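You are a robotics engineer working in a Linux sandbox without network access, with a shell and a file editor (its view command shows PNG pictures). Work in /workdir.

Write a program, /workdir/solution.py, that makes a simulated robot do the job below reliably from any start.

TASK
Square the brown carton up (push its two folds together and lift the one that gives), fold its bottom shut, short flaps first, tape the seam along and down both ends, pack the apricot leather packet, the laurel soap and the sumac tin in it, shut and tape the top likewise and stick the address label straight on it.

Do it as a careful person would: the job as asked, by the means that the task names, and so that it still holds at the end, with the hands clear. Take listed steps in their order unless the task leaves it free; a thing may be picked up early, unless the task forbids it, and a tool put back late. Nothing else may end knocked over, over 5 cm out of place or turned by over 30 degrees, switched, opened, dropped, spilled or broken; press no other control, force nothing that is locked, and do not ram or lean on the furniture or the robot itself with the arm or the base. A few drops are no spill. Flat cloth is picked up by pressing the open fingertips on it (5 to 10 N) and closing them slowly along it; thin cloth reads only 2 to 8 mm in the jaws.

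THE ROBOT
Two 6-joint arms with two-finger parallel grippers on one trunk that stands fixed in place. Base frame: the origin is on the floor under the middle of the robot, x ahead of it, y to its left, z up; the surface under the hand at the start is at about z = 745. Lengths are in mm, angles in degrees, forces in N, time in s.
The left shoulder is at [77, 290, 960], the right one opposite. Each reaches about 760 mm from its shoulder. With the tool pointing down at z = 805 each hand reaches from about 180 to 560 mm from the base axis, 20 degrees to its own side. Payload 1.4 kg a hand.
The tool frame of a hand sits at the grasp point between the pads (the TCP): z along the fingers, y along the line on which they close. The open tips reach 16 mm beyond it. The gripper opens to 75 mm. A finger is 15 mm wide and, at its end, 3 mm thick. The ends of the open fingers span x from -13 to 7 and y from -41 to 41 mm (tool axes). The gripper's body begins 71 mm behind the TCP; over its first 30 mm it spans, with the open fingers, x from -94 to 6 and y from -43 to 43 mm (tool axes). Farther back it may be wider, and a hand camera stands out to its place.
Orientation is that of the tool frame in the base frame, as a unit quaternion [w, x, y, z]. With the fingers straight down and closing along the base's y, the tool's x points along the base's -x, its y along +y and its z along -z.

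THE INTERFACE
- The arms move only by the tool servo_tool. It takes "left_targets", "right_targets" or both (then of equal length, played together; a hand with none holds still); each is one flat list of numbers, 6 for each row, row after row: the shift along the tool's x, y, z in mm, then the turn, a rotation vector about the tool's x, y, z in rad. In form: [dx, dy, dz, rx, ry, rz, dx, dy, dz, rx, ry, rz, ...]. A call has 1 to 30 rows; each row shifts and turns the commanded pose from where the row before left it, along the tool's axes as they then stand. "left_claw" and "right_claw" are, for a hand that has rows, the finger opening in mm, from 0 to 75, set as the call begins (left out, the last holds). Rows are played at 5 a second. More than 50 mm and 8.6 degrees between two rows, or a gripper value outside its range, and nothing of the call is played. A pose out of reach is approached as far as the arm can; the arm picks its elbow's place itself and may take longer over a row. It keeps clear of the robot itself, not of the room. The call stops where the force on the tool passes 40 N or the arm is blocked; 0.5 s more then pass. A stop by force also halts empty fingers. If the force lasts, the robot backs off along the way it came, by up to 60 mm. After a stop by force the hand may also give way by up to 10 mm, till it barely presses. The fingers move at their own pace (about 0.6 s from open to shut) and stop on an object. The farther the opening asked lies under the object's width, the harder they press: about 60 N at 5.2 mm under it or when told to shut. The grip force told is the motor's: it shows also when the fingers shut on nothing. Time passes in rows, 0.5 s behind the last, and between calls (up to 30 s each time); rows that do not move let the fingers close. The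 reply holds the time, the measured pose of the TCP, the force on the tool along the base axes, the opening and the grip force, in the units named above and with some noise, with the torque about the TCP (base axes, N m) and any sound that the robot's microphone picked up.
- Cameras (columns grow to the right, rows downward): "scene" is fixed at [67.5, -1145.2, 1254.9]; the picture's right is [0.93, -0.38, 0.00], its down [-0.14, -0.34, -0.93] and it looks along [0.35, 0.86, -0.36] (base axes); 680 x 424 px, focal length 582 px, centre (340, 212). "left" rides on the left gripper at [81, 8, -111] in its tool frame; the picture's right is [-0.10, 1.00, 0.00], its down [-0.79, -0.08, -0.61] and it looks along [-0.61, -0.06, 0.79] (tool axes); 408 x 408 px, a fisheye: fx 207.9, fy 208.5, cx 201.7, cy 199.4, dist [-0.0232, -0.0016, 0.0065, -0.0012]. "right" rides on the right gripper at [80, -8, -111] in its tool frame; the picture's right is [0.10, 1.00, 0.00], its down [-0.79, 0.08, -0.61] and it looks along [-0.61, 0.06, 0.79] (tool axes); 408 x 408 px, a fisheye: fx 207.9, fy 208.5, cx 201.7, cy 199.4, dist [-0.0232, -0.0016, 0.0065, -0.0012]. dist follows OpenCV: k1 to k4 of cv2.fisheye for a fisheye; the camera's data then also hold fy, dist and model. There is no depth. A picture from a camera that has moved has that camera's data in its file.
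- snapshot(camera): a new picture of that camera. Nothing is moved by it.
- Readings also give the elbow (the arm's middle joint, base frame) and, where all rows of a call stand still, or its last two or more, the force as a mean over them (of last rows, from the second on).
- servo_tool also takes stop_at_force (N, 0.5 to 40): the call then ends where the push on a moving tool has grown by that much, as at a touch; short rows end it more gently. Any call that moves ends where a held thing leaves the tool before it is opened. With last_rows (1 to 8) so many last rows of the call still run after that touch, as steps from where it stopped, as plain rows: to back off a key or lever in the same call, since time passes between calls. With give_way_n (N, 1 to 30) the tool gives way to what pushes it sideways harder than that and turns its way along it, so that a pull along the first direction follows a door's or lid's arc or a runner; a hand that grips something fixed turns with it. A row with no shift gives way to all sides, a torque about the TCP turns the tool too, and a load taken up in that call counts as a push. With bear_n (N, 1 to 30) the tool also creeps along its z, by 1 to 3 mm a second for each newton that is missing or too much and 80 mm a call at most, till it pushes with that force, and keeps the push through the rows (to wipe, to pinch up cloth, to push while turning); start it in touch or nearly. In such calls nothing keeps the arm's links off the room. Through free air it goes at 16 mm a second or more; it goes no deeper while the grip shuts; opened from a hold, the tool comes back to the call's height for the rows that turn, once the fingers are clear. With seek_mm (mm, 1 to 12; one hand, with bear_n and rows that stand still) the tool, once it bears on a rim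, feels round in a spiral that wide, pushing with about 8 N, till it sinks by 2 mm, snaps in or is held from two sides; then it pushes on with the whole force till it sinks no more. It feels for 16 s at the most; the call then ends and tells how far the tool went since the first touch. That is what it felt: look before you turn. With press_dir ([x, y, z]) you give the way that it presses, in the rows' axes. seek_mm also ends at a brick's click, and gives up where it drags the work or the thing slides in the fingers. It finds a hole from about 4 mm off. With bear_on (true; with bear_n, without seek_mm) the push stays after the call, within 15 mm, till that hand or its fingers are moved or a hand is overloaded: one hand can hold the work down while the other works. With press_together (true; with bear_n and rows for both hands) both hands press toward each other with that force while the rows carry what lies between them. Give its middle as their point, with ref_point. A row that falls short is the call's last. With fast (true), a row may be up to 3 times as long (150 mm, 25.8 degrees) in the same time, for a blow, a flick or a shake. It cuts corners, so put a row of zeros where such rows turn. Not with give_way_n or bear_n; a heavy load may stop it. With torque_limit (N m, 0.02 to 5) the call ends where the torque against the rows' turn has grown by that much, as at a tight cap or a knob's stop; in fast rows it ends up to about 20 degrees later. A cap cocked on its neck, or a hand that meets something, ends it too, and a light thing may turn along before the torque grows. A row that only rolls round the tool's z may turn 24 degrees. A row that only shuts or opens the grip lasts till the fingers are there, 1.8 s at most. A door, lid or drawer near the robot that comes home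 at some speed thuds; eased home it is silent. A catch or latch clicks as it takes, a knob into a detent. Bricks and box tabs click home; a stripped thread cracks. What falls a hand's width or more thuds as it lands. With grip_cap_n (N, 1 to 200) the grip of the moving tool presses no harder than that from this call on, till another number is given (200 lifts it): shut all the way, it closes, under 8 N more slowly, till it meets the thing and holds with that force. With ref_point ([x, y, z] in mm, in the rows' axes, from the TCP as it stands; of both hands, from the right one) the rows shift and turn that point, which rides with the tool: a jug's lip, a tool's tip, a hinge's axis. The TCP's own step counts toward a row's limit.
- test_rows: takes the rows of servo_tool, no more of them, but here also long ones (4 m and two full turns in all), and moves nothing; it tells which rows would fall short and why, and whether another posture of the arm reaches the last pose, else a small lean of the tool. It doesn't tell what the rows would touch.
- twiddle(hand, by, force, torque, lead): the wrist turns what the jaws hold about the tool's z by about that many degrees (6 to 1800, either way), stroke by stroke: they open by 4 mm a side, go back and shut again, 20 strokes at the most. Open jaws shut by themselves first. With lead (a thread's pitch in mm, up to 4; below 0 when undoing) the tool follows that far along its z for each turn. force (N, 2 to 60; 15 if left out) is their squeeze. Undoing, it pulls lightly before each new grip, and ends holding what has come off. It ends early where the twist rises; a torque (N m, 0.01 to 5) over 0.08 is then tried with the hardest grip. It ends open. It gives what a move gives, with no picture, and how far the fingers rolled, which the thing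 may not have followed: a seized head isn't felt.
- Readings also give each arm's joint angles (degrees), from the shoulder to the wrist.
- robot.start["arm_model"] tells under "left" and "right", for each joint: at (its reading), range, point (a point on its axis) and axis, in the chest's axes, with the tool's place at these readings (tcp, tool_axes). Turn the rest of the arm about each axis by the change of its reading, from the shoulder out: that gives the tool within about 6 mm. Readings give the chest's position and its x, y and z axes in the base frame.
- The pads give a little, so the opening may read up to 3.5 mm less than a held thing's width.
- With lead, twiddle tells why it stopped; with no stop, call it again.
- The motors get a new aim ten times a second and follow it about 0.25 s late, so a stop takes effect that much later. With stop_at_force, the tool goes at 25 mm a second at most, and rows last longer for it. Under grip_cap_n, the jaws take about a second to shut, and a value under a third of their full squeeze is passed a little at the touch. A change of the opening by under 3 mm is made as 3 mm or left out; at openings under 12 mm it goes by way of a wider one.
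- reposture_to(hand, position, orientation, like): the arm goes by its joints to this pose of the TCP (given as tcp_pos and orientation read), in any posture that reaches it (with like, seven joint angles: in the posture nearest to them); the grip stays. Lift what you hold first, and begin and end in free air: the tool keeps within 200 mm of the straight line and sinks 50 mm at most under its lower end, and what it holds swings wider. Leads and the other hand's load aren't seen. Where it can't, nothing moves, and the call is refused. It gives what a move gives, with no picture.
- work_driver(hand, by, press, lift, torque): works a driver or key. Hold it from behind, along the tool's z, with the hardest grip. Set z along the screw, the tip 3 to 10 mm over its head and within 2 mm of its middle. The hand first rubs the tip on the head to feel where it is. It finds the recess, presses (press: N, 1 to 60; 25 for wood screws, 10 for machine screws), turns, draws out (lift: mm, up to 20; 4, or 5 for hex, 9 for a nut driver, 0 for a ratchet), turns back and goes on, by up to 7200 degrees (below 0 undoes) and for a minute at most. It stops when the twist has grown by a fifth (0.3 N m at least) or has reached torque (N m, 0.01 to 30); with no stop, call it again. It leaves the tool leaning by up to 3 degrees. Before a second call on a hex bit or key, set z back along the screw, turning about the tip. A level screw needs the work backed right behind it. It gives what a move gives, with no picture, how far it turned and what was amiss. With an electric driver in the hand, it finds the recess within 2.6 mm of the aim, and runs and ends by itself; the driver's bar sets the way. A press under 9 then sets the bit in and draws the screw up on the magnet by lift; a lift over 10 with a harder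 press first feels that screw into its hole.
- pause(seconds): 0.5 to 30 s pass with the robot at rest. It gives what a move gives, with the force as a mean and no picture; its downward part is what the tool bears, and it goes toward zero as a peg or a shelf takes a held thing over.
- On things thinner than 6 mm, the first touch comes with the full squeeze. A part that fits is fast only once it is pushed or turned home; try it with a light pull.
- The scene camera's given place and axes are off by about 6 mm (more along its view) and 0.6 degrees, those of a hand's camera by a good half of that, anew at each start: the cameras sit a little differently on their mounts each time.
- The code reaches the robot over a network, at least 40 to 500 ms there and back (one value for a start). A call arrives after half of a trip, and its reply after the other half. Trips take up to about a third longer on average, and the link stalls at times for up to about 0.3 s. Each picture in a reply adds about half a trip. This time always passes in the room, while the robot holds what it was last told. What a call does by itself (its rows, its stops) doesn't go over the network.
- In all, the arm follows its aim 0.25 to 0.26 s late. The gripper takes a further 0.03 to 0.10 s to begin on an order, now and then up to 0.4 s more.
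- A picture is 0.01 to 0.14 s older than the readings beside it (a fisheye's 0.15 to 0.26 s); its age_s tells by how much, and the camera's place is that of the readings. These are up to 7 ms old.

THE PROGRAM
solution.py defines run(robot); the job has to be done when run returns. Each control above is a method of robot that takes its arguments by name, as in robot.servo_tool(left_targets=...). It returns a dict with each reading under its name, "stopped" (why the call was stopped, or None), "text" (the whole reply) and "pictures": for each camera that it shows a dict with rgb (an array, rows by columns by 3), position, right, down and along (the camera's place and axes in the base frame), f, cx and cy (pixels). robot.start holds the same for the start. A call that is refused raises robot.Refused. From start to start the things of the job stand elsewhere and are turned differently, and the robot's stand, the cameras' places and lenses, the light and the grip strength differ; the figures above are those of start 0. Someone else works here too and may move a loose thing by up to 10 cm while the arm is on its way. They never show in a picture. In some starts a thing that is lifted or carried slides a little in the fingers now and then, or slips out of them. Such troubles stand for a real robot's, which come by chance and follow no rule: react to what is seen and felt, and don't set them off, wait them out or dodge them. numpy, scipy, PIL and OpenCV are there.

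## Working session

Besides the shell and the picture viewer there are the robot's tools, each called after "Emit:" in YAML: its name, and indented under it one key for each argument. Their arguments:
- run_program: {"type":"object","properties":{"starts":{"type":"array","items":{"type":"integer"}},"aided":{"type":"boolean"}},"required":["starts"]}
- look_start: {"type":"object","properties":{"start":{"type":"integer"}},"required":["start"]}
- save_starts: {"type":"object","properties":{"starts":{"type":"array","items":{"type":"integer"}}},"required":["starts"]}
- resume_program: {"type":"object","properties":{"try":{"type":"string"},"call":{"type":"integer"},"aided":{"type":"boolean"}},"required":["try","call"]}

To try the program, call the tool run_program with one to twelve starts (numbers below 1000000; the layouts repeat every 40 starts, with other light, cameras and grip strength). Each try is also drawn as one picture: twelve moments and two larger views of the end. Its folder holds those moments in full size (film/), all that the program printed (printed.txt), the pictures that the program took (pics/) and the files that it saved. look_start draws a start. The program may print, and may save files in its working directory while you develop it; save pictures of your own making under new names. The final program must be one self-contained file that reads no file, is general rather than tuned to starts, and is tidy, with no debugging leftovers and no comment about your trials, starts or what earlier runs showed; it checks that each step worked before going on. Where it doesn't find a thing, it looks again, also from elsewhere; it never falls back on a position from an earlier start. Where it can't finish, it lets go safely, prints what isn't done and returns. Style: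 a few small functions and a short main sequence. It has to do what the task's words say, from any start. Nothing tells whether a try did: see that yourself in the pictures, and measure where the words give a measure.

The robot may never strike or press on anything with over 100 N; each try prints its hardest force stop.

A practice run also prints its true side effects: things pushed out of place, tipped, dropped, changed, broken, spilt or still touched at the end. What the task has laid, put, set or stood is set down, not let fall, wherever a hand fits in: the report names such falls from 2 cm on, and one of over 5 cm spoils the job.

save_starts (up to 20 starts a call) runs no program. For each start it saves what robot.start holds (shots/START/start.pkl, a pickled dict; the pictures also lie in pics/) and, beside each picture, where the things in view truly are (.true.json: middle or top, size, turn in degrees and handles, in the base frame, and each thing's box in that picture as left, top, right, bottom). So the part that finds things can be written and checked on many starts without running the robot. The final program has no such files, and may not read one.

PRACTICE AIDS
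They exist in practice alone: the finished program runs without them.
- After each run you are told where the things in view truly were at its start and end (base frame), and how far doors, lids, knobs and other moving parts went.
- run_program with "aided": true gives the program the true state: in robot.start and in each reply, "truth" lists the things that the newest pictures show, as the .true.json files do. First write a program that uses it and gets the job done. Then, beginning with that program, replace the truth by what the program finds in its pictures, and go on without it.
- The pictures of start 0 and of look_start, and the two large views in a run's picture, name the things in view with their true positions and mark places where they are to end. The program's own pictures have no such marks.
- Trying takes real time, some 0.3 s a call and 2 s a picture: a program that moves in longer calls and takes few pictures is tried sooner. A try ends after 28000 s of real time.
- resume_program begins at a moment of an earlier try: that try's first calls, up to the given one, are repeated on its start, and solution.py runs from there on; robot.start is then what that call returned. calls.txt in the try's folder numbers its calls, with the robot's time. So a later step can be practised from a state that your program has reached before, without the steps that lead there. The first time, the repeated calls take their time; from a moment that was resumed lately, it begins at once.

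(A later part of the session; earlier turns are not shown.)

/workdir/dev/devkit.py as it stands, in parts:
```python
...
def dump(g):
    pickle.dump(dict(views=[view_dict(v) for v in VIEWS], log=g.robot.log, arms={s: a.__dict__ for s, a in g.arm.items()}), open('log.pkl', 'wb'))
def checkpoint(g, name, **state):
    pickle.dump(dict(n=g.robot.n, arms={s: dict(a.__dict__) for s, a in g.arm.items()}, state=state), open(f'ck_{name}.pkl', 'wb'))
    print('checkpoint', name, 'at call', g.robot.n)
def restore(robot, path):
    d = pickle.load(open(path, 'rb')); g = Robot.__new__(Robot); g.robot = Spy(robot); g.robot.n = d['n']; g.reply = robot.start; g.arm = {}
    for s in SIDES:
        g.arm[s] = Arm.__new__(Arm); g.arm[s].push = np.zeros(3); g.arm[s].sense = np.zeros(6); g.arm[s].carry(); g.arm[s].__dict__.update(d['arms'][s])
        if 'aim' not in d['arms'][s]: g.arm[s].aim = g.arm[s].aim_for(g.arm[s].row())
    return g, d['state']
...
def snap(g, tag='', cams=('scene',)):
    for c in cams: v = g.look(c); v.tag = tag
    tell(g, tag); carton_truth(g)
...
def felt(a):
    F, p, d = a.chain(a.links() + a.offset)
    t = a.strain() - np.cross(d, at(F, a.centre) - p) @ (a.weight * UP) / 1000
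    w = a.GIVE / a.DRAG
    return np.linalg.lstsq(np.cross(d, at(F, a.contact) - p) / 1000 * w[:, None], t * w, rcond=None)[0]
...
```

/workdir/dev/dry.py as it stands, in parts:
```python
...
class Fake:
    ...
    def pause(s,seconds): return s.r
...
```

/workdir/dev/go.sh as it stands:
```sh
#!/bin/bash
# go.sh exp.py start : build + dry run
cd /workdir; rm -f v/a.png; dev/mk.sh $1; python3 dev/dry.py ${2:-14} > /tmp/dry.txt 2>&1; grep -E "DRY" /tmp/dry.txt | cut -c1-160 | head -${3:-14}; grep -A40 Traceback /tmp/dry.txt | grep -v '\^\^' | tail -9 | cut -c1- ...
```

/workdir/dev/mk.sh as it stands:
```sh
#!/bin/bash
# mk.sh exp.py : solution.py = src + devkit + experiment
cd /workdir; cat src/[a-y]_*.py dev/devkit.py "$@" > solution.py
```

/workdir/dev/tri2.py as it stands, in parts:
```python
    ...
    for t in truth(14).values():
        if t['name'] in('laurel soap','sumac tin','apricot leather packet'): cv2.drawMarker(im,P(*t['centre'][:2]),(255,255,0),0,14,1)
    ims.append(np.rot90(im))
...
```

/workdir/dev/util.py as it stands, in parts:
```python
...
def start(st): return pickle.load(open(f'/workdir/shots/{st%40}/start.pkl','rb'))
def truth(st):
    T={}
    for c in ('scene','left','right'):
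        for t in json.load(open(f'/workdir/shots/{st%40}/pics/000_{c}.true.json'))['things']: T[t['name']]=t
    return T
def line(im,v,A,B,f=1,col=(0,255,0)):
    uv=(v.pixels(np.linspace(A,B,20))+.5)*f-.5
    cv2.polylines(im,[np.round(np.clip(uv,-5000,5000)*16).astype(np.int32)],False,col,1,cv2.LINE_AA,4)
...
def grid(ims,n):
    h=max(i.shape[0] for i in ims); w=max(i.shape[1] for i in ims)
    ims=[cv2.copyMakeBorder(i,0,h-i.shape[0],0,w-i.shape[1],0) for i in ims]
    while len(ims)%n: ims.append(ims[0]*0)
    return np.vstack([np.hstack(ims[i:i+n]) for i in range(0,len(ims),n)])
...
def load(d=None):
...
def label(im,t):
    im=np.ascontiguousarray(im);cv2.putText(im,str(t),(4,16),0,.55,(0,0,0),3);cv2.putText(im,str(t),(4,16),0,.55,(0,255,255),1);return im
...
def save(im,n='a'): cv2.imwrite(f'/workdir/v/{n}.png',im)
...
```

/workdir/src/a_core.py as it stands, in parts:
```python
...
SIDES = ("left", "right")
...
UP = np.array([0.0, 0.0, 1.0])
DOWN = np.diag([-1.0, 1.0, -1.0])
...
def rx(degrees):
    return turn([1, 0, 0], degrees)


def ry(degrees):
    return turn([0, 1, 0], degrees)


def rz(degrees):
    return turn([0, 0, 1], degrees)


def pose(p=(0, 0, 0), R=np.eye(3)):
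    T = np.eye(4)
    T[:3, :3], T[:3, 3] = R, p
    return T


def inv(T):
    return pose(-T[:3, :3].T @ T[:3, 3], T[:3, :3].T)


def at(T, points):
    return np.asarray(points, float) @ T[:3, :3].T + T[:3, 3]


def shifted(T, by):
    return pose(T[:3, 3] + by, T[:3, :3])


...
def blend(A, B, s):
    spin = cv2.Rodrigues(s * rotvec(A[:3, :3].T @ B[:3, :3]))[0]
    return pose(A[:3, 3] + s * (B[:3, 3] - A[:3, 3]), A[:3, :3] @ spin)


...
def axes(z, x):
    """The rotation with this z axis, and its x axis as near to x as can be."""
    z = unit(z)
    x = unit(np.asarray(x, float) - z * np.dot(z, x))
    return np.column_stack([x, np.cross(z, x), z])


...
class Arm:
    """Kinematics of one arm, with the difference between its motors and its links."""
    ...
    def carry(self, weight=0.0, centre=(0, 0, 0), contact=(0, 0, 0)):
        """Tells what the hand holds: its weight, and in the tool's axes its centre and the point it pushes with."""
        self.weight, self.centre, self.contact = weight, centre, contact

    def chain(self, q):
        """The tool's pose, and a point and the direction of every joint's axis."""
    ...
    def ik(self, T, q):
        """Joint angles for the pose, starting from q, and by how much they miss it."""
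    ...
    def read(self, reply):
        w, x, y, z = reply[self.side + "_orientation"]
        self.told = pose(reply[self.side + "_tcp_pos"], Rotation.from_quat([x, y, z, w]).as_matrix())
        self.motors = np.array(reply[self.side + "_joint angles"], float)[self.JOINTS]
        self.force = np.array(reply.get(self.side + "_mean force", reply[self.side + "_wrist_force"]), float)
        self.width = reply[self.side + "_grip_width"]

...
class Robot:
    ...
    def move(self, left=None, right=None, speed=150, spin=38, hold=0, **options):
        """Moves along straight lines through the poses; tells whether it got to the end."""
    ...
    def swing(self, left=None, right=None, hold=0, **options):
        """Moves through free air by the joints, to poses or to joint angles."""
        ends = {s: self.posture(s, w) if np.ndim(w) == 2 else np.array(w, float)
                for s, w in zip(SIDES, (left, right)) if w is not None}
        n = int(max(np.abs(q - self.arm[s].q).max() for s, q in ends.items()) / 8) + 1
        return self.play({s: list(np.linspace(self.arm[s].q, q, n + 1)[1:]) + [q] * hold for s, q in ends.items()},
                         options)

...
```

View /workdir/v/a.png

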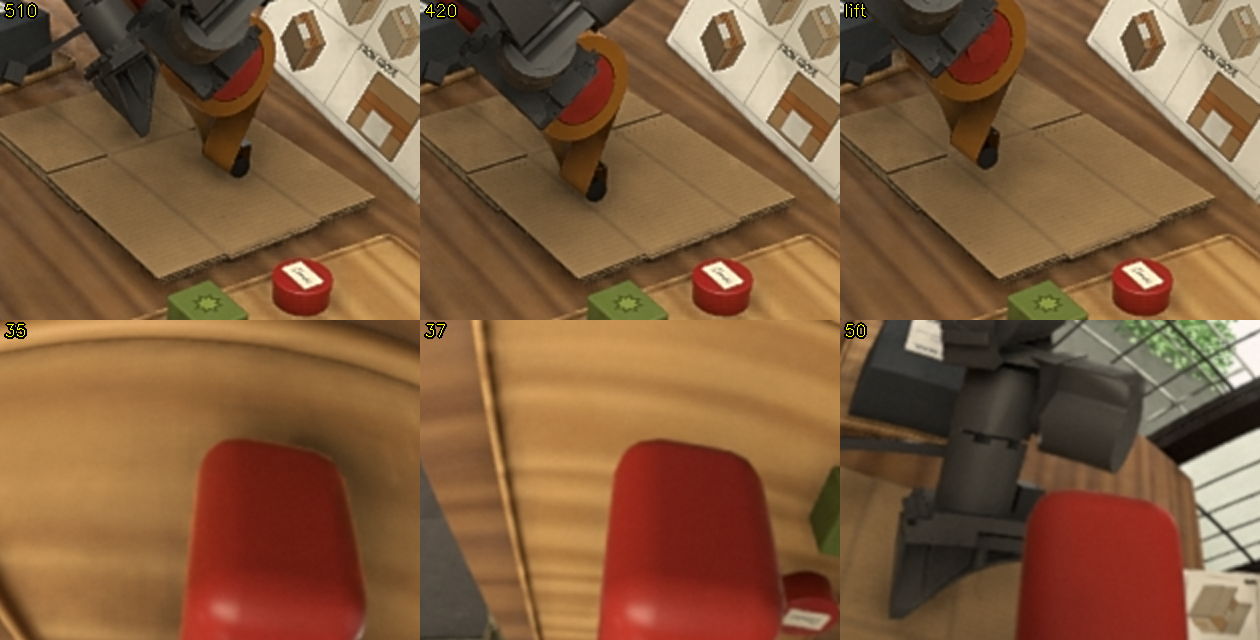

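```bash
cd /workdir
cd dev; cat > ly.py <<'E'
from util import *
ims=[]
for st in range(40):
    T=truth(st); im=np.full((150,250,3),255,np.uint8)
    P=lambda p:(int(125-p[1]/6),int(145-p[0]/6))
    def box(c,size,yaw,col,fill=False):
        R=rz(yaw)[:2,:2]; pts=[P(np.array(c[:2])+R@[a*size[0]/2,b*size[1]/2]) for a,b in((1,1),(1,-1),(-1,-1),(-1,1))]
        (cv2.fillPoly(im,[np.array(pts)],col) if fill else cv2.polylines(im,[np.array(pts)],True,col,1))
    cv2.line(im,P((0,0)),P((800,0)),(220,220,220)); cv2.line(im,P((450,-700)),P((450,700)),(220,220,220))
    for n,col in(('tape gun tray',(150,150,150)),('label tray',(150,150,150)),('red tape gun',(0,0,255)),('label feeder',(0,0,0)),('apricot leather packet',(0,150,255)),('laurel soap',(0,160,0)),('sumac tin',(100,0,200))):
        if n in T: box(T[n]['centre'],T[n]['size'],T[n]['yaw'],col,'tray' not in n and 'gun' not in n)
    if 'red tape gun' in T:
        t=T['red tape gun']; cv2.circle(im,P(np.array(t['centre'][:2])+rz(t['yaw'])[:2,:2]@[120,-49]),2,(0,0,255),-1)
    t=T['brown carton inside']; c=np.array(t['centre'][:2])+rz(t['yaw'])[:2,:2]@[75,50]; box(c,(370,262),t['yaw'],(40,90,160))
    for y in(300,-300): cv2.circle(im,P((60,y)),4,(255,0,0),-1)
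    cv2.putText(im,str(st),(3,14),0,.5,(0,0,0)); cv2.rectangle(im,(0,0),(249,149),(200,200,200)); ims.append(im)
save(grid(ims,5))
E
python3 ly.py
```

```text
Traceback (most recent call last):
  File "/workdir/dev/ly.py", line 14, in <module>
    t=T['brown carton inside']; c=np.array(t['centre'][:2])+rz(t['yaw'])[:2,:2]@[75,50]; box(c,(370,262),t['yaw'],(40,90,160))
                                           ~^^^^^^^^^^
KeyError: 'centre'
```

View /workdir/v/a.png

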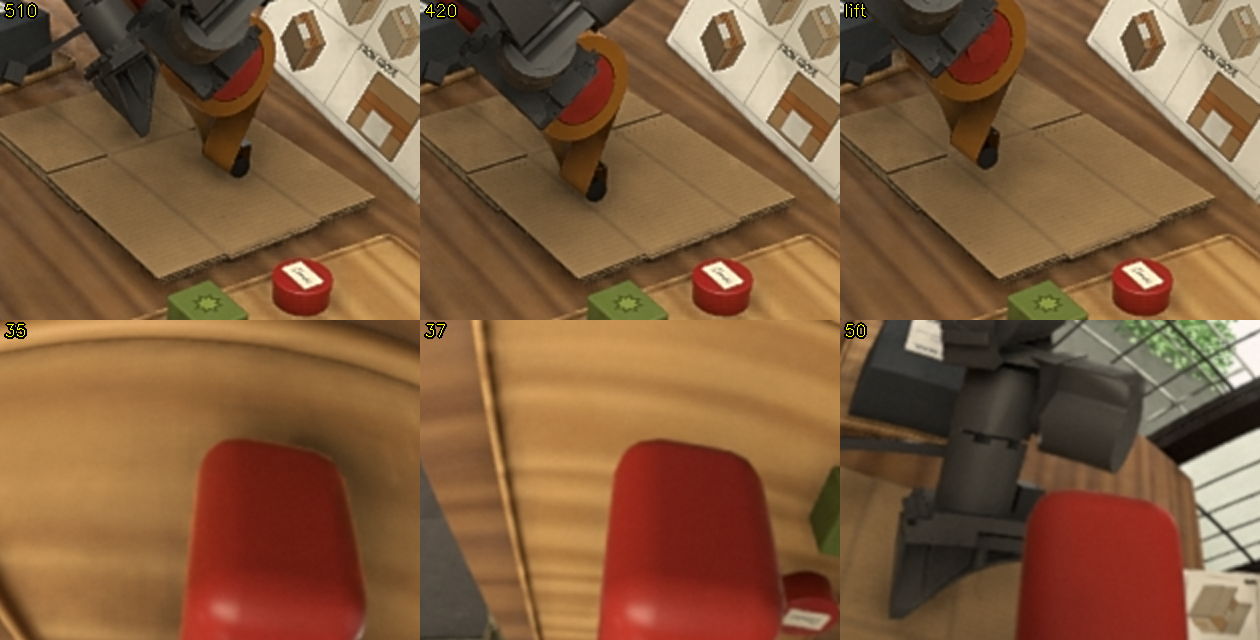

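```bash
cd /workdir/dev; sed -i "s/c=np.array(t\['centre'\]\[:2\])+rz(t\['yaw'\])\[:2,:2\]@\[75,50\]/c=np.array(t['top'][:2])+rz(t['yaw'])[:2,:2]@[75,50]/" ly.py; python3 -c "
from util import *
print(truth(0)['brown carton inside'])"; python3 ly.py && echo ok
```

```text
{'name': 'brown carton inside', 'top': [351.0, -27.0, 823.0], 'size': [208.0, 138.0], 'yaw': -79.0}
ok
```

View /workdir/v/a.png

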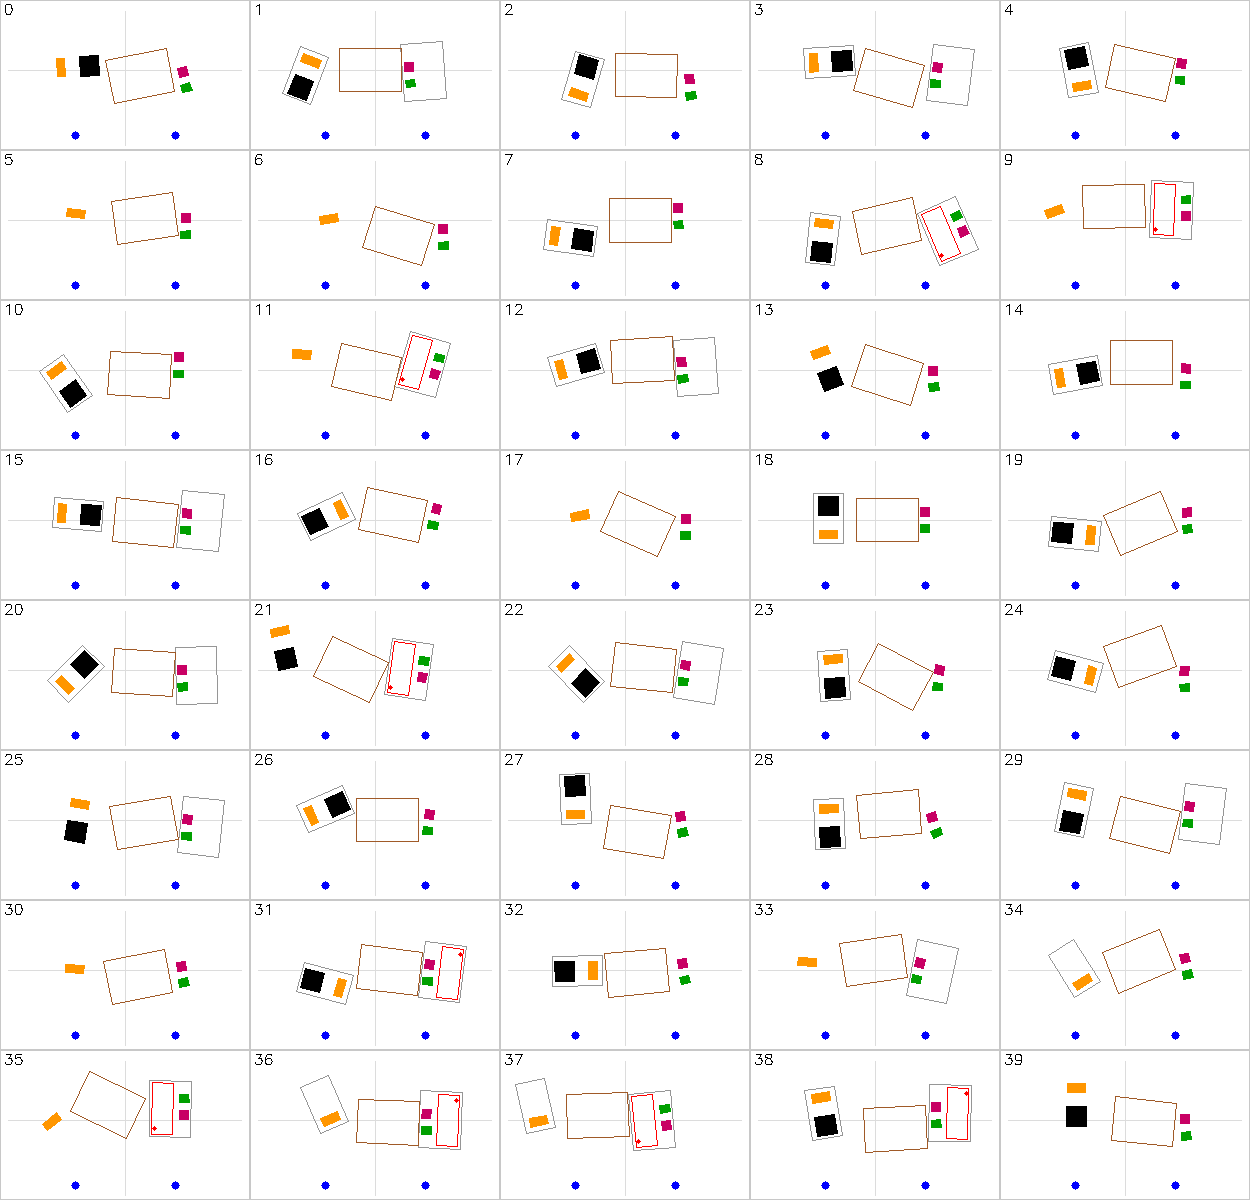

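```bash
cd /workdir/dev; cat > s1.py <<'E'
from util import *
S=start(14); A={s:Arm(S,s) for s in SIDES}
print(A['right'].range.T)
def tip(p, R, x=-1.0, y=0.0): return pose(np.asarray(p, float) - R @ [x, y, 16], R)
def margin(a,T):
    best=None
    for seed in ([20,10,90,50,90,0],[0,10,100,40,40,80],[20,10,90,0,60,-60]):
        q,m=a.ik(T,np.array(seed,float))
        if m<2:
            mg=np.minimum(q-a.range[:,0],a.range[:,1]-q); F,p,d=a.chain(q)
            pts=np.vstack([p[3],p[4],at(F,[[81,0,-111],[-44,0,-100]])])
            body=min(np.hypot(np.maximum(pts[:,0]-165,0),np.maximum(pts[:,2]-885,0))-35)
            return mg.min(),mg.argmin()+1,body,q
        if best is None or m<best: best=m
    return -best,0,0,q
if __name__=='__main__':
  for name,grip in (('nat35',tip([-85,-27.5,12],ry(-35)@DOWN)),('nat20',tip([-100,-27.5,12],ry(-20)@DOWN)),('rev0',tip([-70,-27.5,12],rz(180)@DOWN)),('rev15',tip([-70,-27.5,12],ry(-15)@rz(180)@DOWN))):
    print(name)
    for x,y in ((400,-40),(450,-40),(500,-40),(430,120),(480,120)):
        out=[]
        for yaw in (-40,-20,0,20,40,60):
            w=[]
            for top in (931,856):
                B=pose([x,y,top],rz(yaw))
                for p,al in (((125,0,-55),70),((125,0,12),65),((-125,0,12),45),((-125,0,-55),45),((-135,0,-55),80)):
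                    T=B@pose(p,ry(al)@rx(90))@pose([-99,56,-33])@grip
                    m=margin(A['right'],T); w.append((min(m[0],m[2]/2),m[1] if m[0]<m[2]/2 else 'b',len(w)))
            k=min(w,key=lambda t:t[0]); out.append(f'{yaw}:{k[0]:.0f}(j{k[1]},{k[2]})'.ljust(17))
        print((x,y),*out)
E
python3 s1.py
```

```text
[[-148.  -88.    2.  -88.    2. -118.]
 [ 173.  118.  175.   88.  178.  118.]]
nat35
(400, -40) -40:-219(j0,4)    -20:-153(j0,9)    0:-56(j0,8)       20:9(j3,8)        40:-149(j0,2)     60:-400(j0,2)    
(450, -40) -40:-203(j0,9)    -20:-136(j0,4)    0:-33(j0,9)       20:-27(j0,1)      40:-163(j0,4)     60:-377(j0,3)    
(500, -40) -40:-190(j0,4)    -20:-123(j0,9)    0:-17(j0,9)       20:-62(j0,1)      40:-206(j0,4)     60:-356(j0,2)    
(430, 120) -40:-215(j0,4)    -20:-181(j0,4)    0:-114(j0,4)      20:-44(j0,1)      40:-107(j0,0)     60:-227(j0,2)    
(480, 120) -40:-223(j0,4)    -20:-168(j0,4)    0:-100(j0,9)      20:-81(j0,1)      40:-145(j0,0)     60:-221(j0,7)    
nat20
(400, -40) -40:-207(j0,4)    -20:-164(j0,9)    0:-104(j0,8)      20:4(j4,1)        40:-447(j0,2)     60:-503(j0,2)    
(450, -40) -40:-197(j0,4)    -20:-153(j0,4)    0:-63(j0,4)       20:-37(j0,1)      40:-399(j0,2)     60:-444(j0,2)    
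(500, -40) -40:-189(j0,4)    -20:-144(j0,4)    0:-47(j0,9)       20:-74(j0,1)      40:-359(j0,2)     60:-415(j0,2)    
(430, 120) -40:-217(j0,4)    -20:-183(j0,4)    0:-138(j0,4)      20:-40(j0,4)      40:-113(j0,0)     60:-335(j0,3)    
(480, 120) -40:-210(j0,4)    -20:-175(j0,9)    0:-127(j0,4)      20:-70(j0,1)      40:-152(j0,0)     60:-339(j0,2)    
rev0
(400, -40) -40:2(jb,8)       -20:-35(j0,8)     0:-98(j0,8)       20:-219(j0,2)     40:-420(j0,2)     60:-443(j0,8)    
(450, -40) -40:10(j4,8)      -20:-25(j0,8)     0:-26(j0,8)       20:-241(j0,2)     40:-391(j0,3)     60:-396(j0,8)    
(500, -40) -40:12(j4,8)      -20:-8(j0,8)      0:-25(j0,8)       20:-250(j0,3)     40:-353(j0,7)     60:-381(j0,3)    
(430, 120) -40:17(jb,8)      -20:16(j4,8)      0:6(j4,8)         20:3(j4,8)        40:-246(j0,7)     60:-331(j0,8)    
(480, 120) -40:26(jb,8)      -20:18(j4,8)      0:9(j4,8)         20:-32(j0,0)      40:-243(j0,8)     60:-286(j0,8)    
rev15
(400, -40) -40:-5(jb,8)      -20:-4(jb,8)      0:-62(j0,8)       20:-10(j0,8)      40:-389(j0,2)     60:-417(j0,2)    
(450, -40) -40:14(jb,8)      -20:16(j3,8)      0:-20(j0,8)       20:-74(j0,8)      40:-356(j0,2)     60:-378(j0,7)    
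(500, -40) -40:38(jb,8)      -20:20(j3,8)      0:7(j3,8)         20:-110(j0,8)     40:-324(j0,3)     60:-350(j0,3)    
(430, 120) -40:5(jb,8)       -20:7(jb,8)       0:21(jb,8)        20:-24(j0,1)      40:-105(j0,7)     60:-286(j0,8)    
(480, 120) -40:29(jb,8)      -20:30(jb,8)      0:12(j3,1)        20:-61(j0,1)      40:-172(j0,8)     60:-261(j0,8)    
```

```bash
cd /workdir/dev; cat > s2.py <<'E'
from s1 import *
keys=(((125,0,-55),(66,)),((122,0,8),(45,60)),((-115,0,12),(45,60)),((-125,0,-55),(46,)),((-130,0,-55),(75,)))
for name,grip in (('nat45',tip([-72,-27.5,12],ry(-45)@DOWN)),('nat35',tip([-82,-27.5,12],ry(-35)@DOWN))):
    print(name)
    for x,y in ((400,-130),(450,-130),(500,-130),(400,-60),(450,-60),(500,-60),(450,10)):
        out=[]
        for yaw in (-10,0,10,20,30):
            w=[]
            for top in (931,856):
                B=pose([x,y,top],rz(yaw))
                for p,als in keys:
                    c=[]
                    for al in als:
                        m=margin(A['right'],B@pose(p,ry(al)@rx(90))@pose([-99,56,-33])@grip); c.append((min(m[0],m[2]/2) if m[1] else m[0],m[1] if m[0]<m[2]/2 else 'b',len(w)))
                    w.append(max(c,key=lambda t:t[0]))
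            k=min(w,key=lambda t:t[0]); out.append(f'{yaw}:{k[0]:.0f}(j{k[1]},{k[2]})'.ljust(17))
        print((x,y),*out)
E
python3 s2.py
```

```text
[[-148.  -88.    2.  -88.    2. -118.]
 [ 173.  118.  175.   88.  178.  118.]]
nat45
(400, -130) -10:-84(j0,3)     0:-6(j0,8)        10:10(j3,8)       20:-44(j0,2)      30:-122(j0,2)    
(450, -130) -10:-41(j0,8)     0:4(j3,8)         10:13(j3,8)       20:-3(j0,2)       30:-93(j0,2)     
(500, -130) -10:-16(j0,3)     0:9(j3,8)         10:-6(j0,0)       20:-37(j0,0)      30:-83(j0,4)     
(400, -60) -10:-103(j0,8)    0:-54(j0,8)       10:3(j3,8)        20:11(j3,8)       30:-3(j0,2)      
(450, -60) -10:-74(j0,4)     0:-21(j0,3)       10:7(j3,8)        20:11(j4,0)       30:-29(j0,0)     
(500, -60) -10:-58(j0,4)     0:3(j6,9)         10:-8(j0,0)       20:-36(j0,0)      30:-59(j0,0)     
(450, 10) -10:-105(j0,4)    0:-57(j0,4)       10:3(j6,8)        20:-4(j0,0)       30:-34(j0,0)     
nat35
(400, -130) -10:-71(j0,8)     0:-20(j0,8)       10:5(j4,2)        20:-95(j0,2)      30:-199(j0,2)    
(450, -130) -10:-47(j0,8)     0:-4(j0,8)        10:14(j4,4)       20:-68(j0,2)      30:-176(j0,2)    
(500, -130) -10:-14(j0,9)     0:9(j3,8)         10:-12(j0,0)      20:-56(j0,0)      30:-166(j0,2)    
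(400, -60) -10:-97(j0,4)     0:-56(j0,8)       10:-18(j0,8)      20:14(j3,8)       30:-62(j0,2)     
(450, -60) -10:-78(j0,4)     0:-16(j0,9)       10:7(j3,8)        20:-8(j0,0)       30:-48(j0,0)     
(500, -60) -10:-63(j0,4)     0:2(j6,4)         10:-8(j0,0)       20:-39(j0,0)      30:-75(j0,0)     
(450, 10) -10:-109(j0,9)    0:-63(j0,4)       10:3(j6,9)        20:-5(j0,0)       30:-37(j0,0)     
```

```bash
cd /workdir
cat dev/ba3.py; cat dev/tri.py
```

```text
from util import *
import time
np.set_printoptions(precision=2)
def prep():
    V0,_,_=load('023'); V1,arms,_=load('027')
    V=[v for v in V0 if v.arm]+V1[:-4]
    for v in V:
        v.arm=arms[v.arm.side]; m=v.q.copy()
        for _ in range(4): m=v.q-v.arm.sag(m)
        v.motors=m
        if not hasattr(v,'sense'): v.sense=np.zeros(6)
        F,p,dirs=v.arm.chain(m)
        centres=np.array([(p[1]+p[2])/2,(p[2]+p[3])/2,p[4],p[5],at(F,[-44,0,-100])]); w=np.outer([1.5,1,.45,.4,.6],-9.81e-3*UP)
        v.tq=np.array([np.cross(centres[max(j-1,0):]-p[j],w[max(j-1,0):]).sum(0)@dirs[j] for j in range(6)])
    t=time.time(); M=matched_rays(V); print(len(M[0]),time.time()-t)
    pickle.dump((M,[dict(side=v.arm.side,m=v.motors,tq=v.tq,sense=v.sense,on=v.on_tool) for v in V],{s:a.__dict__ for s,a in arms.items()}),open('../v/m27.pkl','wb'))
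if not os.path.exists('../v/m27.pkl'): prep()
(I,J,A,B),V,arms=pickle.load(open('../v/m27.pkl','rb'))
H=np.array([v['side']=='right' for v in V]);Q=np.array([v['m'] for v in V]);TQ=np.array([v['tq'] for v in V]);SE=np.array([v['sense'] for v in V]);ON=np.array([v['on'] for v in V])
rng=np.random.default_rng(0); o=rng.permutation(len(I)); cnt={}; sel=[]
for g in o:
    k=(I[g],J[g]); cnt[k]=cnt.get(k,0)+1
    if cnt[k]<=8: sel.append(g)
I,J,A,B=I[sel],J[sel],A[sel],B[sel]
def fkv(a,Q,geo):
    T=np.tile(a['chest'],(len(Q),1,1))
    for i in range(6):
        ax=unit(a['axis'][i]+np.radians(geo[i,:3])); pt=a['point'][i]+geo[i,3:]
        R=Rotation.from_rotvec(np.radians(Q[:,i]-a['zero'][i])[:,None]*ax).as_matrix();S=np.tile(np.eye(4),(len(Q),1,1));S[:,:3,:3]=R;S[:,:3,3]=pt-R@pt;T=T@S
    return T@a['tool']
MID=np.array([15,20,100,40,90,0.])
def fit(terms,quiet=False):
    pri=dict(off=np.tile([1,.5,.5,2,2,4.],(2,1)),mount=np.tile([.3,.3,.3,3,3,6.],(2,1)),**terms)
    keys=list(pri); sp=np.concatenate([np.ravel(pri[k]) for k in keys])
    def unpack(x):
        out={};i=0
        for k in keys: n=np.size(pri[k]); out[k]=(x*sp)[i:i+n].reshape(np.shape(pri[k])); i+=n
        return out
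    def res(x):
        p=unpack(x); T=np.zeros((len(V),4,4)); z=np.zeros((2,6))
        for k,s in enumerate(SIDES):
            m=H==k; d=np.radians(Q[m]-MID); get=lambda n:np.broadcast_to(p.get(n,z),(2,6))[k]
            dq=p['off'][k]+(Arm.FLEX+get('flex'))*TQ[m]+(Arm.PLAY+get('play'))*np.tanh(TQ[m]/.08)+get('gain')*np.sin(d)+get('cos')*(np.cos(d)-1)+get('sense')*SE[m]+get('s2')*np.sin(2*d)+get('c2')*np.cos(2*d)
            T[m]=(pose(arms[s]['point'][0]+[0,0,960])@nudged(np.eye(4),p['base'][k])@pose(-arms[s]['point'][0]-[0,0,960]) if 'base' in p else np.eye(4))@fkv(arms[s],Q[m]+dq,p['geo'][k] if 'geo' in p else np.zeros((6,6)))@ON[m]@nudged(np.eye(4),p['mount'][k])
        ra,rb=np.einsum('nij,nj->ni',T[I,:3,:3],A),np.einsum('nij,nj->ni',T[J,:3,:3],B)
        na,nb=(np.cross(T[J,:3,3]-T[I,:3,3],r) for r in (ra,rb))
        return 208*(na*rb).sum(1)/np.sqrt((na**2).sum(1)+(nb**2).sum(1))
    x=np.zeros(len(sp)); E=np.eye(len(x))
    for scale in (12,6,3,2,1,1,.6,.6,.6,.4):
        r=res(x); Jm=np.column_stack([(res(x+1e-3*e)-r)/1e-3 for e in E]); step=0*x
        for _ in range(6):
            w=1/(1+((r+Jm@step)/scale)**2)/(2*scale)**2; step=-np.linalg.solve(Jm.T*w@Jm+E,Jm.T*w@r+x)
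        x+=step
    r=res(x); p=unpack(x); print(list(terms),len(r),'cost',np.log(1+(r/.5)**2).clip(0,4).sum().round(),'in',(abs(r)<1).sum(),(abs(r)<.4).sum())
    if not quiet:
        for k in p: print('  ',k,*np.atleast_2d(p[k]))
    return p,r
from util import *
np.set_printoptions(precision=2)
def cloud(V):
    i,j,a,b=matched_rays(V); T=np.array([v.T for v in V])
    ra,rb=np.einsum('nij,nj->ni',T[i,:3,:3],a),np.einsum('nij,nj->ni',T[j,:3,:3],b); t=T[j,:3,3]-T[i,:3,3]
    n=np.cross(ra,rb); s=(np.cross(t,rb)*n).sum(1)/(n*n).sum(1); X=T[i,:3,3]+ra*s[:,None]
    miss=abs((t*n).sum(1))/np.linalg.norm(n,axis=1)
    k=(miss<1.5)&(np.linalg.norm(n,axis=1)>.25)&(s>0)&(s<700)
    side=np.array([v.arm.side=='right' for v in V])
    return X[k],(side[i].astype(int)+side[j])[k]
if __name__=='__main__':
  for r in ('023','027','008'):
    V,arms,_=load(r); V=[v for v in V if v.arm]; X,S=cloud(V[:-4] if r=='027' else V)
    k=abs(X[:,2]-745)<25; print(r,k.sum(),np.histogram(X[k,2],np.arange(730,764,2))[0])
    for x0 in (250,350,450,550,650):
        row=[]
        for y0 in (-500,-350,-200,-50,100,250):
            m=k&(X[:,0]>x0-50)&(X[:,0]<x0+50)&(abs(X[:,1]-y0)<75); row.append('%6.1f(%3d)'%(np.median(X[m,2]),m.sum()) if m.sum()>3 else ' '*11)
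        print(x0,*row)
```

```bash
cd /workdir; cat > dev/e23.py <<'E'
def flap_grip(M, side, phi, skew, depth=35, along=0):
    """hand on the bottom flap of the long wall at w = side*77, bent outward by phi"""
    f = np.array([0, -np.cos(np.radians(phi)), side * np.sin(np.radians(phi))]); u = np.array([1., 0, 0])
    z = -f * np.cos(np.radians(skew)) - u * np.sin(np.radians(skew))
    return M @ tip(np.array([along, -55.5, side * 76.8]) + depth * f, axes(z, u))
def back(T, d): return T @ pose([0, 0, -d])
def run(robot):
    g, st = restore(robot, '/workdir/runs/035_start14/ck_free.pkl'); r, l = g.arm['right'], g.arm['left']
    try:
        M0 = pose([490, -145, 744 + 78.6], rz(-87.3))
        K = pose([440, -90, 744], rz(14))
        M1 = K @ pose([0, 0, 131], np.array([[-1., 0, 0], [0, 0, -1], [0, -1, 0]]))
        G = flap_grip(M0, 1, 29, 25)
        g.move(right=shifted(r.goal, [-30, 0, 50])); g.swing(right=back(G, 70), right_claw=50, hold=2); snap(g, 'pre', ('scene', 'right'))
        g.move(right=G, speed=60); g.grip('right', 0, 6, grip_cap_n=30); snap(g, 'grip', ('right',))
        r.carry(1.0, at(inv(G), M0[:3, 3]))
        way = []
        for s in np.linspace(0, 1, 9):
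            M = blend(M0, M1, s); low = np.abs(M[2, :3]) @ [114, 131, 79]
            M[2, 3] = 744 + low + 30
            way.append(flap_grip(M, 1, 29 + 8 * s, 25))
        g.move(right=way[:5], speed=100, spin=25); snap(g, 'mid')
        g.move(right=way[5:], speed=100, spin=25, hold=3); snap(g, 'over')
        g.move(right=flap_grip(M1, 1, 36, 25), speed=30); r.carry(); g.move(right=flap_grip(M1, 1, 29, 25), hold=2); snap(g, 'down', ('scene', 'left'))
        checkpoint(g, 'stood', K=K, M=M1)
    finally: dump(g)
E
dev/go.sh dev/e23.py 14
```

```text
built
```

Emit:
resume_program:
  try: "035_start14"
  call: 96
  aided: true

```text
start 14: the program ran to its end; ended at 198 s after 15 calls; force stops 0; side effects: parcel back bottom is still touched; picture: runs/039_start14/film.png
truly, at the start (base frame, mm): apricot leather packet middle [402.0, 390.0, 760.0], turned -170.0 degrees; brown carton inside top [446.0, -24.0, 823.0], turned -90.0 degrees; laurel soap middle [360.0, -362.0, 766.0], turned -90.0 degrees; sumac tin middle [460.0, -366.0, 763.0], turned -94.0 degrees; address label middle [427.0, 255.0, 825.0], turned -170.0 degrees; brown carton back bottom flap middle [402.0, -174.0, 756.0], turned to 0.0 degrees (shut 90.0, open 0.0); brown carton right bottom flap middle [406.0, -209.0, 749.0], turned to -0.0 degrees (shut 90.0, open 0.0); brown carton left bottom flap middle [406.0, 11.0, 753.0], turned to 0.0 degrees (shut 90.0, open 0.0); label feeder middle [433.0, 222.0, 787.0], turned -170.0 degrees; brown carton front bottom flap middle [402.0, -24.0, 747.0], turned to 0.0 degrees (shut 90.0, open 0.0); brown carton back wall middle [496.0, -173.0, 756.0], turned to 178.0 degrees (shut 90.0, open 0.0); brown carton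 right wall middle [496.0, -209.0, 749.0], turned to 2.0 degrees (shut 90.0, open 0.0); brown carton left wall middle [495.0, 12.0, 753.0], turned to 2.0 degrees (shut 90.0, open 0.0); label tray middle [420.0, 297.0, 751.0], turned -170.0 degrees; brown carton back top flap middle [590.0, -173.0, 756.0], turned to 0.0 degrees (shut 90.0, open 0.0); brown carton right top flap middle [586.0, -208.0, 749.0], turned to -0.0 degrees (shut 90.0, open 0.0)
truly, at the end (base frame, mm): brown carton middle [430.0, 3.0, 879.0], turned -166.0 degrees; apricot leather packet middle [402.0, 390.0, 760.0], turned -170.0 degrees; brown carton inside top [447.0, -72.0, 928.0], turned -166.0 degrees; laurel soap middle [360.0, -362.0, 766.0], turned -90.0 degrees; sumac tin middle [460.0, -366.0, 763.0], turned -94.0 degrees; address label middle [427.0, 255.0, 825.0], turned -170.0 degrees; brown carton back bottom flap middle [466.0, -166.0, 967.0], turned to -29.5 degrees (shut 90.0, open 0.0); brown carton back wall middle [463.0, -147.0, 878.0], turned to 91.2 degrees (shut 90.0, open 0.0); brown carton right bottom flap middle [336.0, -99.0, 967.0], turned to -0.0 degrees (shut 90.0, open 0.0); brown carton left bottom flap middle [553.0, -47.0, 971.0], turned to 0.5 degrees (shut 90.0, open 0.0); brown carton front bottom flap middle [428.0, 2.0, 973.0], turned to 0.0 degrees (shut 90.0, open 0.0); brown carton right wall middle [338.0, -99.0, 877.0], turned to 88.8 degrees (shut 90.0, open 0.0); brown carton left wall middle [555.0, -46.0, 881.0], turned to 88.8 degrees (shut 90.0, open 0.0); label feeder middle [433.0, 222.0, 787.0], turned -170.0 degrees; brown carton back top flap middle [465.0, -146.0, 785.0], turned to 0.0 degrees (shut 90.0, open 0.0); label tray middle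 [420.0, 297.0, 751.0], turned -170.0 degrees
truly, parts that move: brown carton back bottom flap turns from 90 (shut) to 0 (open) degrees: 0 at the start, -34.3 to 0 on the way, -29.5 at the end; brown carton right bottom flap turns from 90 (shut) to 0 (open) degrees: -0 at the start, -0 to -0 on the way, -0 at the end; brown carton left bottom flap turns from 90 (shut) to 0 (open) degrees: 0 at the start, 0 to 0.6 on the way, 0.5 at the end; brown carton front bottom flap turns from 90 (shut) to 0 (open) degrees: 0 at the start, 0 to 0 on the way, 0 at the end; brown carton back wall turns from 90 (shut) to 0 (open) degrees: 178 at the start, 45 to 178 on the way, 91.2 at the end; brown carton right wall turns from 90 (shut) to 0 (open) degrees: 2 at the start, 2 to 135 on the way, 88.8 at the end; brown carton left wall turns from 90 (shut) to 0 (open) degrees: 2 at the start, 2 to 135 on the way, 88.8 at the end; brown carton back top flap turns from 90 (shut) to 0 (open) degrees: 0 at the start, 0 to 0 on the way, 0 at the end
100 pre l [379. 251. 959.] e[-0.  1.  3.] a1 P[-0.1  0.  -1.4] w0 r [ 337. -189.  954.] e[-1.  0. -0.] a0 P[10.5  3.  -5.3] w50
      soap[ 360 -362  766]y-90t0 B91 Bb-29 Bt0 C[ 508 -135  747]y-86t0 Fb0 L89 Lb0 R89 Rb-0 acket[402 390 760]y-170t0 c tin[ 460 -366  763]y-94t0 eeder[433 222 787]y-170t0 label[427 255 825]y-170t0
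103 grip l [379. 251. 959.] e[-0.  1.  3.] a1 P[-0.1 -0.1 -1.4] w0 r [ 393. -155.  923.] e[1. 2. 0.] a0 P[ 4.   1.1 -2.4] w3
     Bb-27 C[ 509 -134  747]y-86t0 Rt-0
105 mid l [379. 251. 959.] e[-0.  1.  3.] a1 P[-0.1 -0.1 -1.4] w0 r [ 440. -158. 1082.] e[ 0.  1. -0.] a0 P[ 0.6  0.2 -0.5] w3
     Bb-25 C[425 -52 905]y-125t54
107 over l [379. 251. 959.] e[-0.  1.  3.] a1 P[-0.1 -0.1 -1.4] w0 r [ 458. -193. 1000.] e[-0.  2.  1.] a0 P[ 0.2 -0.4  0.3] w3
     Bb-33 C[427   3 915]y-165t93
111 down l [379. 251. 959.] e[-0.  1.  3.] a1 P[-0.1 -0.1 -1.3] w0 r [ 455. -185.  976.] e[-2.  5.  3.] a2 P[ 0.5 -0.5 -1.6] w3
     Bb-30 C[430   3 879]y-166t90
checkpoint stood at call 111
```

```bash
cd /workdir
python3 - <<'E'
s=open('/workdir/dev/e23.py').read()
open('/workdir/dev/devkit.py','a').write(s[:s.index('def run')])
E
cat > dev/e24.py <<'E'
def run(robot):
    g, st = restore(robot, '/workdir/runs/039_start14/ck_stood.pkl'); r, l = g.arm['right'], g.arm['left']; M = st['M']; K = st['K']
    try:
        G = flap_grip(M, -1, 12, 25, 40)
        g.swing(left=back(G, 70), left_claw=60); g.move(left=G, speed=70); snap(g, 'pre', ('left',)); g.grip('left', 0, 6, grip_cap_n=30)
        g.grip('right', 50); g.move(right=back(r.goal, 70)); g.move(left=flap_grip(M, -1, 28, 25, 40), speed=40); snap(g, 'held')
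        H = K @ pose([0, 0, 131 + 52])
        def F(s, a, t, rad=48, off=7.6):
            a = np.radians(a); d = np.array([np.sin(a) * s, 0, np.cos(a)]); n = np.array([-np.cos(a) * s, 0, np.sin(a)])
            return H @ tip(np.array([-110 * s, 0, 0]) + rad * d + off * n, ry(-t) @ DOWN), -H[:3, :3] @ n
        for s, t0, t1 in ((1, 20, 25), (-1, 42, 20)):
            A = F(s, -22, t0)[0]
            g.move(right=[shifted(r.goal, [0, 0, 1075 - r.goal[2, 3]]) if s < 0 else r.goal, shifted(A, [0, 0, 50]), A] if s > 0 else [F(1, 60, 25, 48, 70)[0], shifted(F(s, 40, t0)[0], [0, 0, 60]), shifted(A, [0, 0, 45]), A], right_claw=0); snap(g, 'at')
            g.move(right=[F(s, a, t0 + (t1 - t0) * a / 135)[0] for a in range(0, 91, 15)], right_push=2.5 * F(s, 90, 0)[1], speed=70); snap(g, 90)
            g.move(right=[F(s, a, t0 + (t1 - t0) * a / 135)[0] for a in (105, 120, 135, 140)], right_push=4 * F(s, 135, 0)[1], speed=70); snap(g, 140)
            g.robot.pause(seconds=3); snap(g, 'wait')
            g.move(right=[F(s, a, t1)[0] for a in (110, 80, 60)], right_push=[0, 0, 0], speed=70); snap(g, 'free')
        checkpoint(g, 'short', K=K, M=M)
    finally: dump(g)
E
dev/go.sh dev/e24.py 14
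```

```text
built
```

Emit:
resume_program:
  try: "039_start14"
  call: 111
  aided: true

```text
start 14: the program ran to its end; ended at 248 s after 28 calls; force stops 0; side effects: parcel back is still touched; parcel back bottom is still touched; parcel front bottom is still touched; picture: runs/040_start14/film.png
truly, at the start (base frame, mm): apricot leather packet middle [402.0, 390.0, 760.0], turned -170.0 degrees; brown carton inside top [446.0, -24.0, 823.0], turned -90.0 degrees; laurel soap middle [360.0, -362.0, 766.0], turned -90.0 degrees; sumac tin middle [460.0, -366.0, 763.0], turned -94.0 degrees; address label middle [427.0, 255.0, 825.0], turned -170.0 degrees; brown carton back bottom flap middle [402.0, -174.0, 756.0], turned to 0.0 degrees (shut 90.0, open 0.0); brown carton right bottom flap middle [406.0, -209.0, 749.0], turned to -0.0 degrees (shut 90.0, open 0.0); brown carton left bottom flap middle [406.0, 11.0, 753.0], turned to 0.0 degrees (shut 90.0, open 0.0); label feeder middle [433.0, 222.0, 787.0], turned -170.0 degrees; brown carton front bottom flap middle [402.0, -24.0, 747.0], turned to 0.0 degrees (shut 90.0, open 0.0); brown carton back wall middle [496.0, -173.0, 756.0], turned to 178.0 degrees (shut 90.0, open 0.0); brown carton right wall middle [496.0, -209.0, 749.0], turned to 2.0 degrees (shut 90.0, open 0.0); brown carton left wall middle [495.0, 12.0, 753.0], turned to 2.0 degrees (shut 90.0, open 0.0); label tray middle [420.0, 297.0, 751.0], turned -170.0 degrees; brown carton back top flap middle [590.0, -173.0, 756.0], turned to 0.0 degrees (shut 90.0, open 0.0); brown carton right top flap middle [586.0, -208.0, 749.0], turned to -0.0 degrees (shut 90.0, open 0.0)
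truly, at the end (base frame, mm): brown carton middle [430.0, 9.0, 870.0], turned -162.0 degrees; apricot leather packet middle [402.0, 390.0, 760.0], turned -170.0 degrees; brown carton inside top [448.0, -48.0, 939.0], turned -162.0 degrees; laurel soap middle [360.0, -362.0, 766.0], turned -90.0 degrees; sumac tin middle [460.0, -366.0, 763.0], turned -94.0 degrees; address label middle [427.0, 255.0, 825.0], turned -170.0 degrees; brown carton front bottom flap middle [421.0, 37.0, 959.0], turned to -4.9 degrees (shut 90.0, open 0.0); brown carton back bottom flap middle [487.0, -90.0, 1000.0], turned to 11.2 degrees (shut 90.0, open 0.0); brown carton back wall middle [497.0, -122.0, 913.0], turned to 80.7 degrees (shut 90.0, open 0.0); brown carton left bottom flap middle [563.0, 2.0, 977.0], turned to -1.5 degrees (shut 90.0, open 0.0); brown carton right bottom flap middle [348.0, -67.0, 978.0], turned to -1.4 degrees (shut 90.0, open 0.0); brown carton left wall middle [570.0, -23.0, 891.0], turned to 99.3 degrees (shut 90.0, open 0.0); brown carton right wall middle [357.0, -91.0, 892.0], turned to 99.3 degrees (shut 90.0, open 0.0); brown carton back top flap middle [505.0, -149.0, 823.0], turned to -1.2 degrees (shut 90.0, open 0.0); brown carton left top flap middle [577.0, -47.0, 805.0], turned to 0.2 degrees (shut 90.0, open 0.0); brown carton front top flap middle [438.0, -20.0, 781.0], turned to 4.8 degrees (shut 90.0, open 0.0)
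truly, parts that move: brown carton back bottom flap turns from 90 (shut) to 0 (open) degrees: 0 at the start, -34.3 to 23.9 on the way, 11.2 at the end; brown carton right bottom flap turns from 90 (shut) to 0 (open) degrees: -0 at the start, -12.2 to -0 on the way, -1.4 at the end; brown carton left bottom flap turns from 90 (shut) to 0 (open) degrees: 0 at the start, -5.7 to 0.5 on the way, -1.5 at the end; brown carton front bottom flap turns from 90 (shut) to 0 (open) degrees: 0 at the start, -15.6 to 0 on the way, -4.9 at the end; brown carton back wall turns from 90 (shut) to 0 (open) degrees: 178 at the start, 60.2 to 178 on the way, 80.7 at the end; brown carton right wall turns from 90 (shut) to 0 (open) degrees: 2 at the start, 2 to 119.8 on the way, 99.3 at the end; brown carton left wall turns from 90 (shut) to 0 (open) degrees: 2 at the start, 2 to 119.8 on the way, 99.3 at the end; brown carton back top flap turns from 90 (shut) to 0 (open) degrees: 0 at the start, -2 to 1.4 on the way, -1.2 at the end
114 pre l [411.  -6. 984.] e[-1.  1.  1.] a0 P[ 0.3 -0.2 -0.4] w60 r [ 455. -185.  976.] e[-2.  4.  3.] a2 P[ 0.4 -0.5 -1.5] w3
      soap[ 360 -362  766]y-90t0 B91 Bb-30 Bt0 C[429   3 879]y-166t90 Fb0 Ft0 L89 Lb0 R89 Rb-0 Rt-0 acket[402 390 760]y-170t0 c tin[ 460 -366  763]y-94t0 label[427 255 825]y-170t0
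119 held l [403.  14. 972.] e[-5.  6. -7.] a2 P[ 0.6 -0.9  0.5] w3 r [ 435. -225. 1030.] e[-1.  1.  1.] a0 P[ 0.3  0.1 -0.3] w50
     B92 Bt1 C[430 -19 877]y-165t69 Fb-5 L88 R88
121 at l [406.  26. 967.] e[ -2.  18. -11.] a5 P[ 0.1 -3.5  0.3] w3 r [ 300. -136.  988.] e[ -3. -12.   5.] a3 P[ 1.   2.7 -4.4] w0
     B129 Bb2 C[436   0 872]y-165t71 Fb-4 Ft2 L51 R51
123 90 l [411.  32. 966.] e[  3.  25. -12.] a6 P[-0.9 -3.9  1. ] w3 r [ 355. -132.  965.] e[-18. -25.  16.] a6 P[  5.7   4.9 -15.4] w0
     B130 Bb12 C[441  12 870]y-160t76 Fb-8 Ft11 L50 R50 Rb-5 Rt1
125 140 l [415.  28. 969.] e[ 7. 21. -9.] a6 P[-2.1 -2.7  1.8] w3 r [ 349. -129.  949.] e[-13. -20.  40.] a3 P[  7.5   5.6 -26.3] w0
     B139 Bb19 Bt-2 C[444  14 873]y-158t82 Fb-16 Ft15 L41 R41 Rb-12 Rt5
127 wait l [415.  28. 969.] e[ 7. 21. -9.] a6 P[-2.1 -2.7  1.8] w3 r [ 349. -129.  949.] e[-13. -20.  40.] a3 P[  7.5   5.6 -26.3] w0
     C[444  14 873]y-158t83 Ft16
129 free l [414.  29. 970.] e[ 6. 22. -8.] a5 P[-1.2 -3.7  0.6] w3 r [ 356. -125.  970.] e[ -7. -16.  -2.] a4 P[ 0.9  2.8 -0.9] w0
     B134 Bb7 Bt-1 C[445   5 875]y-163t73 Fb-6 Ft4 L46 R46 Rb-2 Rt1
131 at l [405.  26. 968.] e[ -3.  19. -10.] a5 P[ 0.4 -3.   0.2] w3 r [ 572.  -66. 1002.] e[12. -6. 22.] a4 P[ 0.   1.5 -3. ] w0
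     B60 Bb12 C[432   3 872]y-162t76 Fb-9 Ft6 L120 Lb-4 Lt-1 R120 Rb-1
133 90 l [403.  30. 966.] e[ -5.  23. -13.] a6 P[ 0.7 -3.8  0.3] w3 r [525. -99. 983.] e[ 32. -22.  35.] a10 P[-1.5  4.5 -9. ] w0
     B80 Bb23 C[430   9 869]y-163t77 Ft12 L100 Lb-2 R100
135 140 l [404.  27. 967.] e[ -4.  20. -12.] a5 P[ 0.5 -3.4  0.5] w3 r [562. -88. 965.] e[ 56. -14.  55.] a16 P[ -0.9   4.3 -11.2] w0
     B64 Bb18 C[430   8 870]y-163t79 Fb-12 Ft13 L116 Lb-6 Lt0 R116
137 wait l [404.  27. 967.] e[ -4.  20. -12.] a5 P[ 0.5 -3.4  0.5] w3 r [562. -88. 965.] e[ 56. -14.  55.] a16 P[ -0.9   4.3 -11.2] w0
     B63 L117 R117
139 free l [402.  32. 966.] e[ -6.  25. -12.] a6 P[ 1.  -4.5 -0.1] w3 r [ 522. -104.  977.] e[ 18. -30.   5.] a7 P[-3.5  4.7  0.7] w0
     B81 Bb11 C[430   9 870]y-162t73 Fb-5 Ft5 L99 Lb-2 R99
checkpoint short at call 139
```

```bash
cd /workdir/dev; python3 -c "
from util import *
V,_,_=load();S=[v for v in V if v.arm is None]
save(grid([label(cv2.resize(v.rgb[50:330,200:500,::-1],None,fx=1.2,fy=1.2,interpolation=cv2.INTER_CUBIC),v.tag) for v in S[:3]],3))"
```

```text
(no output)
```

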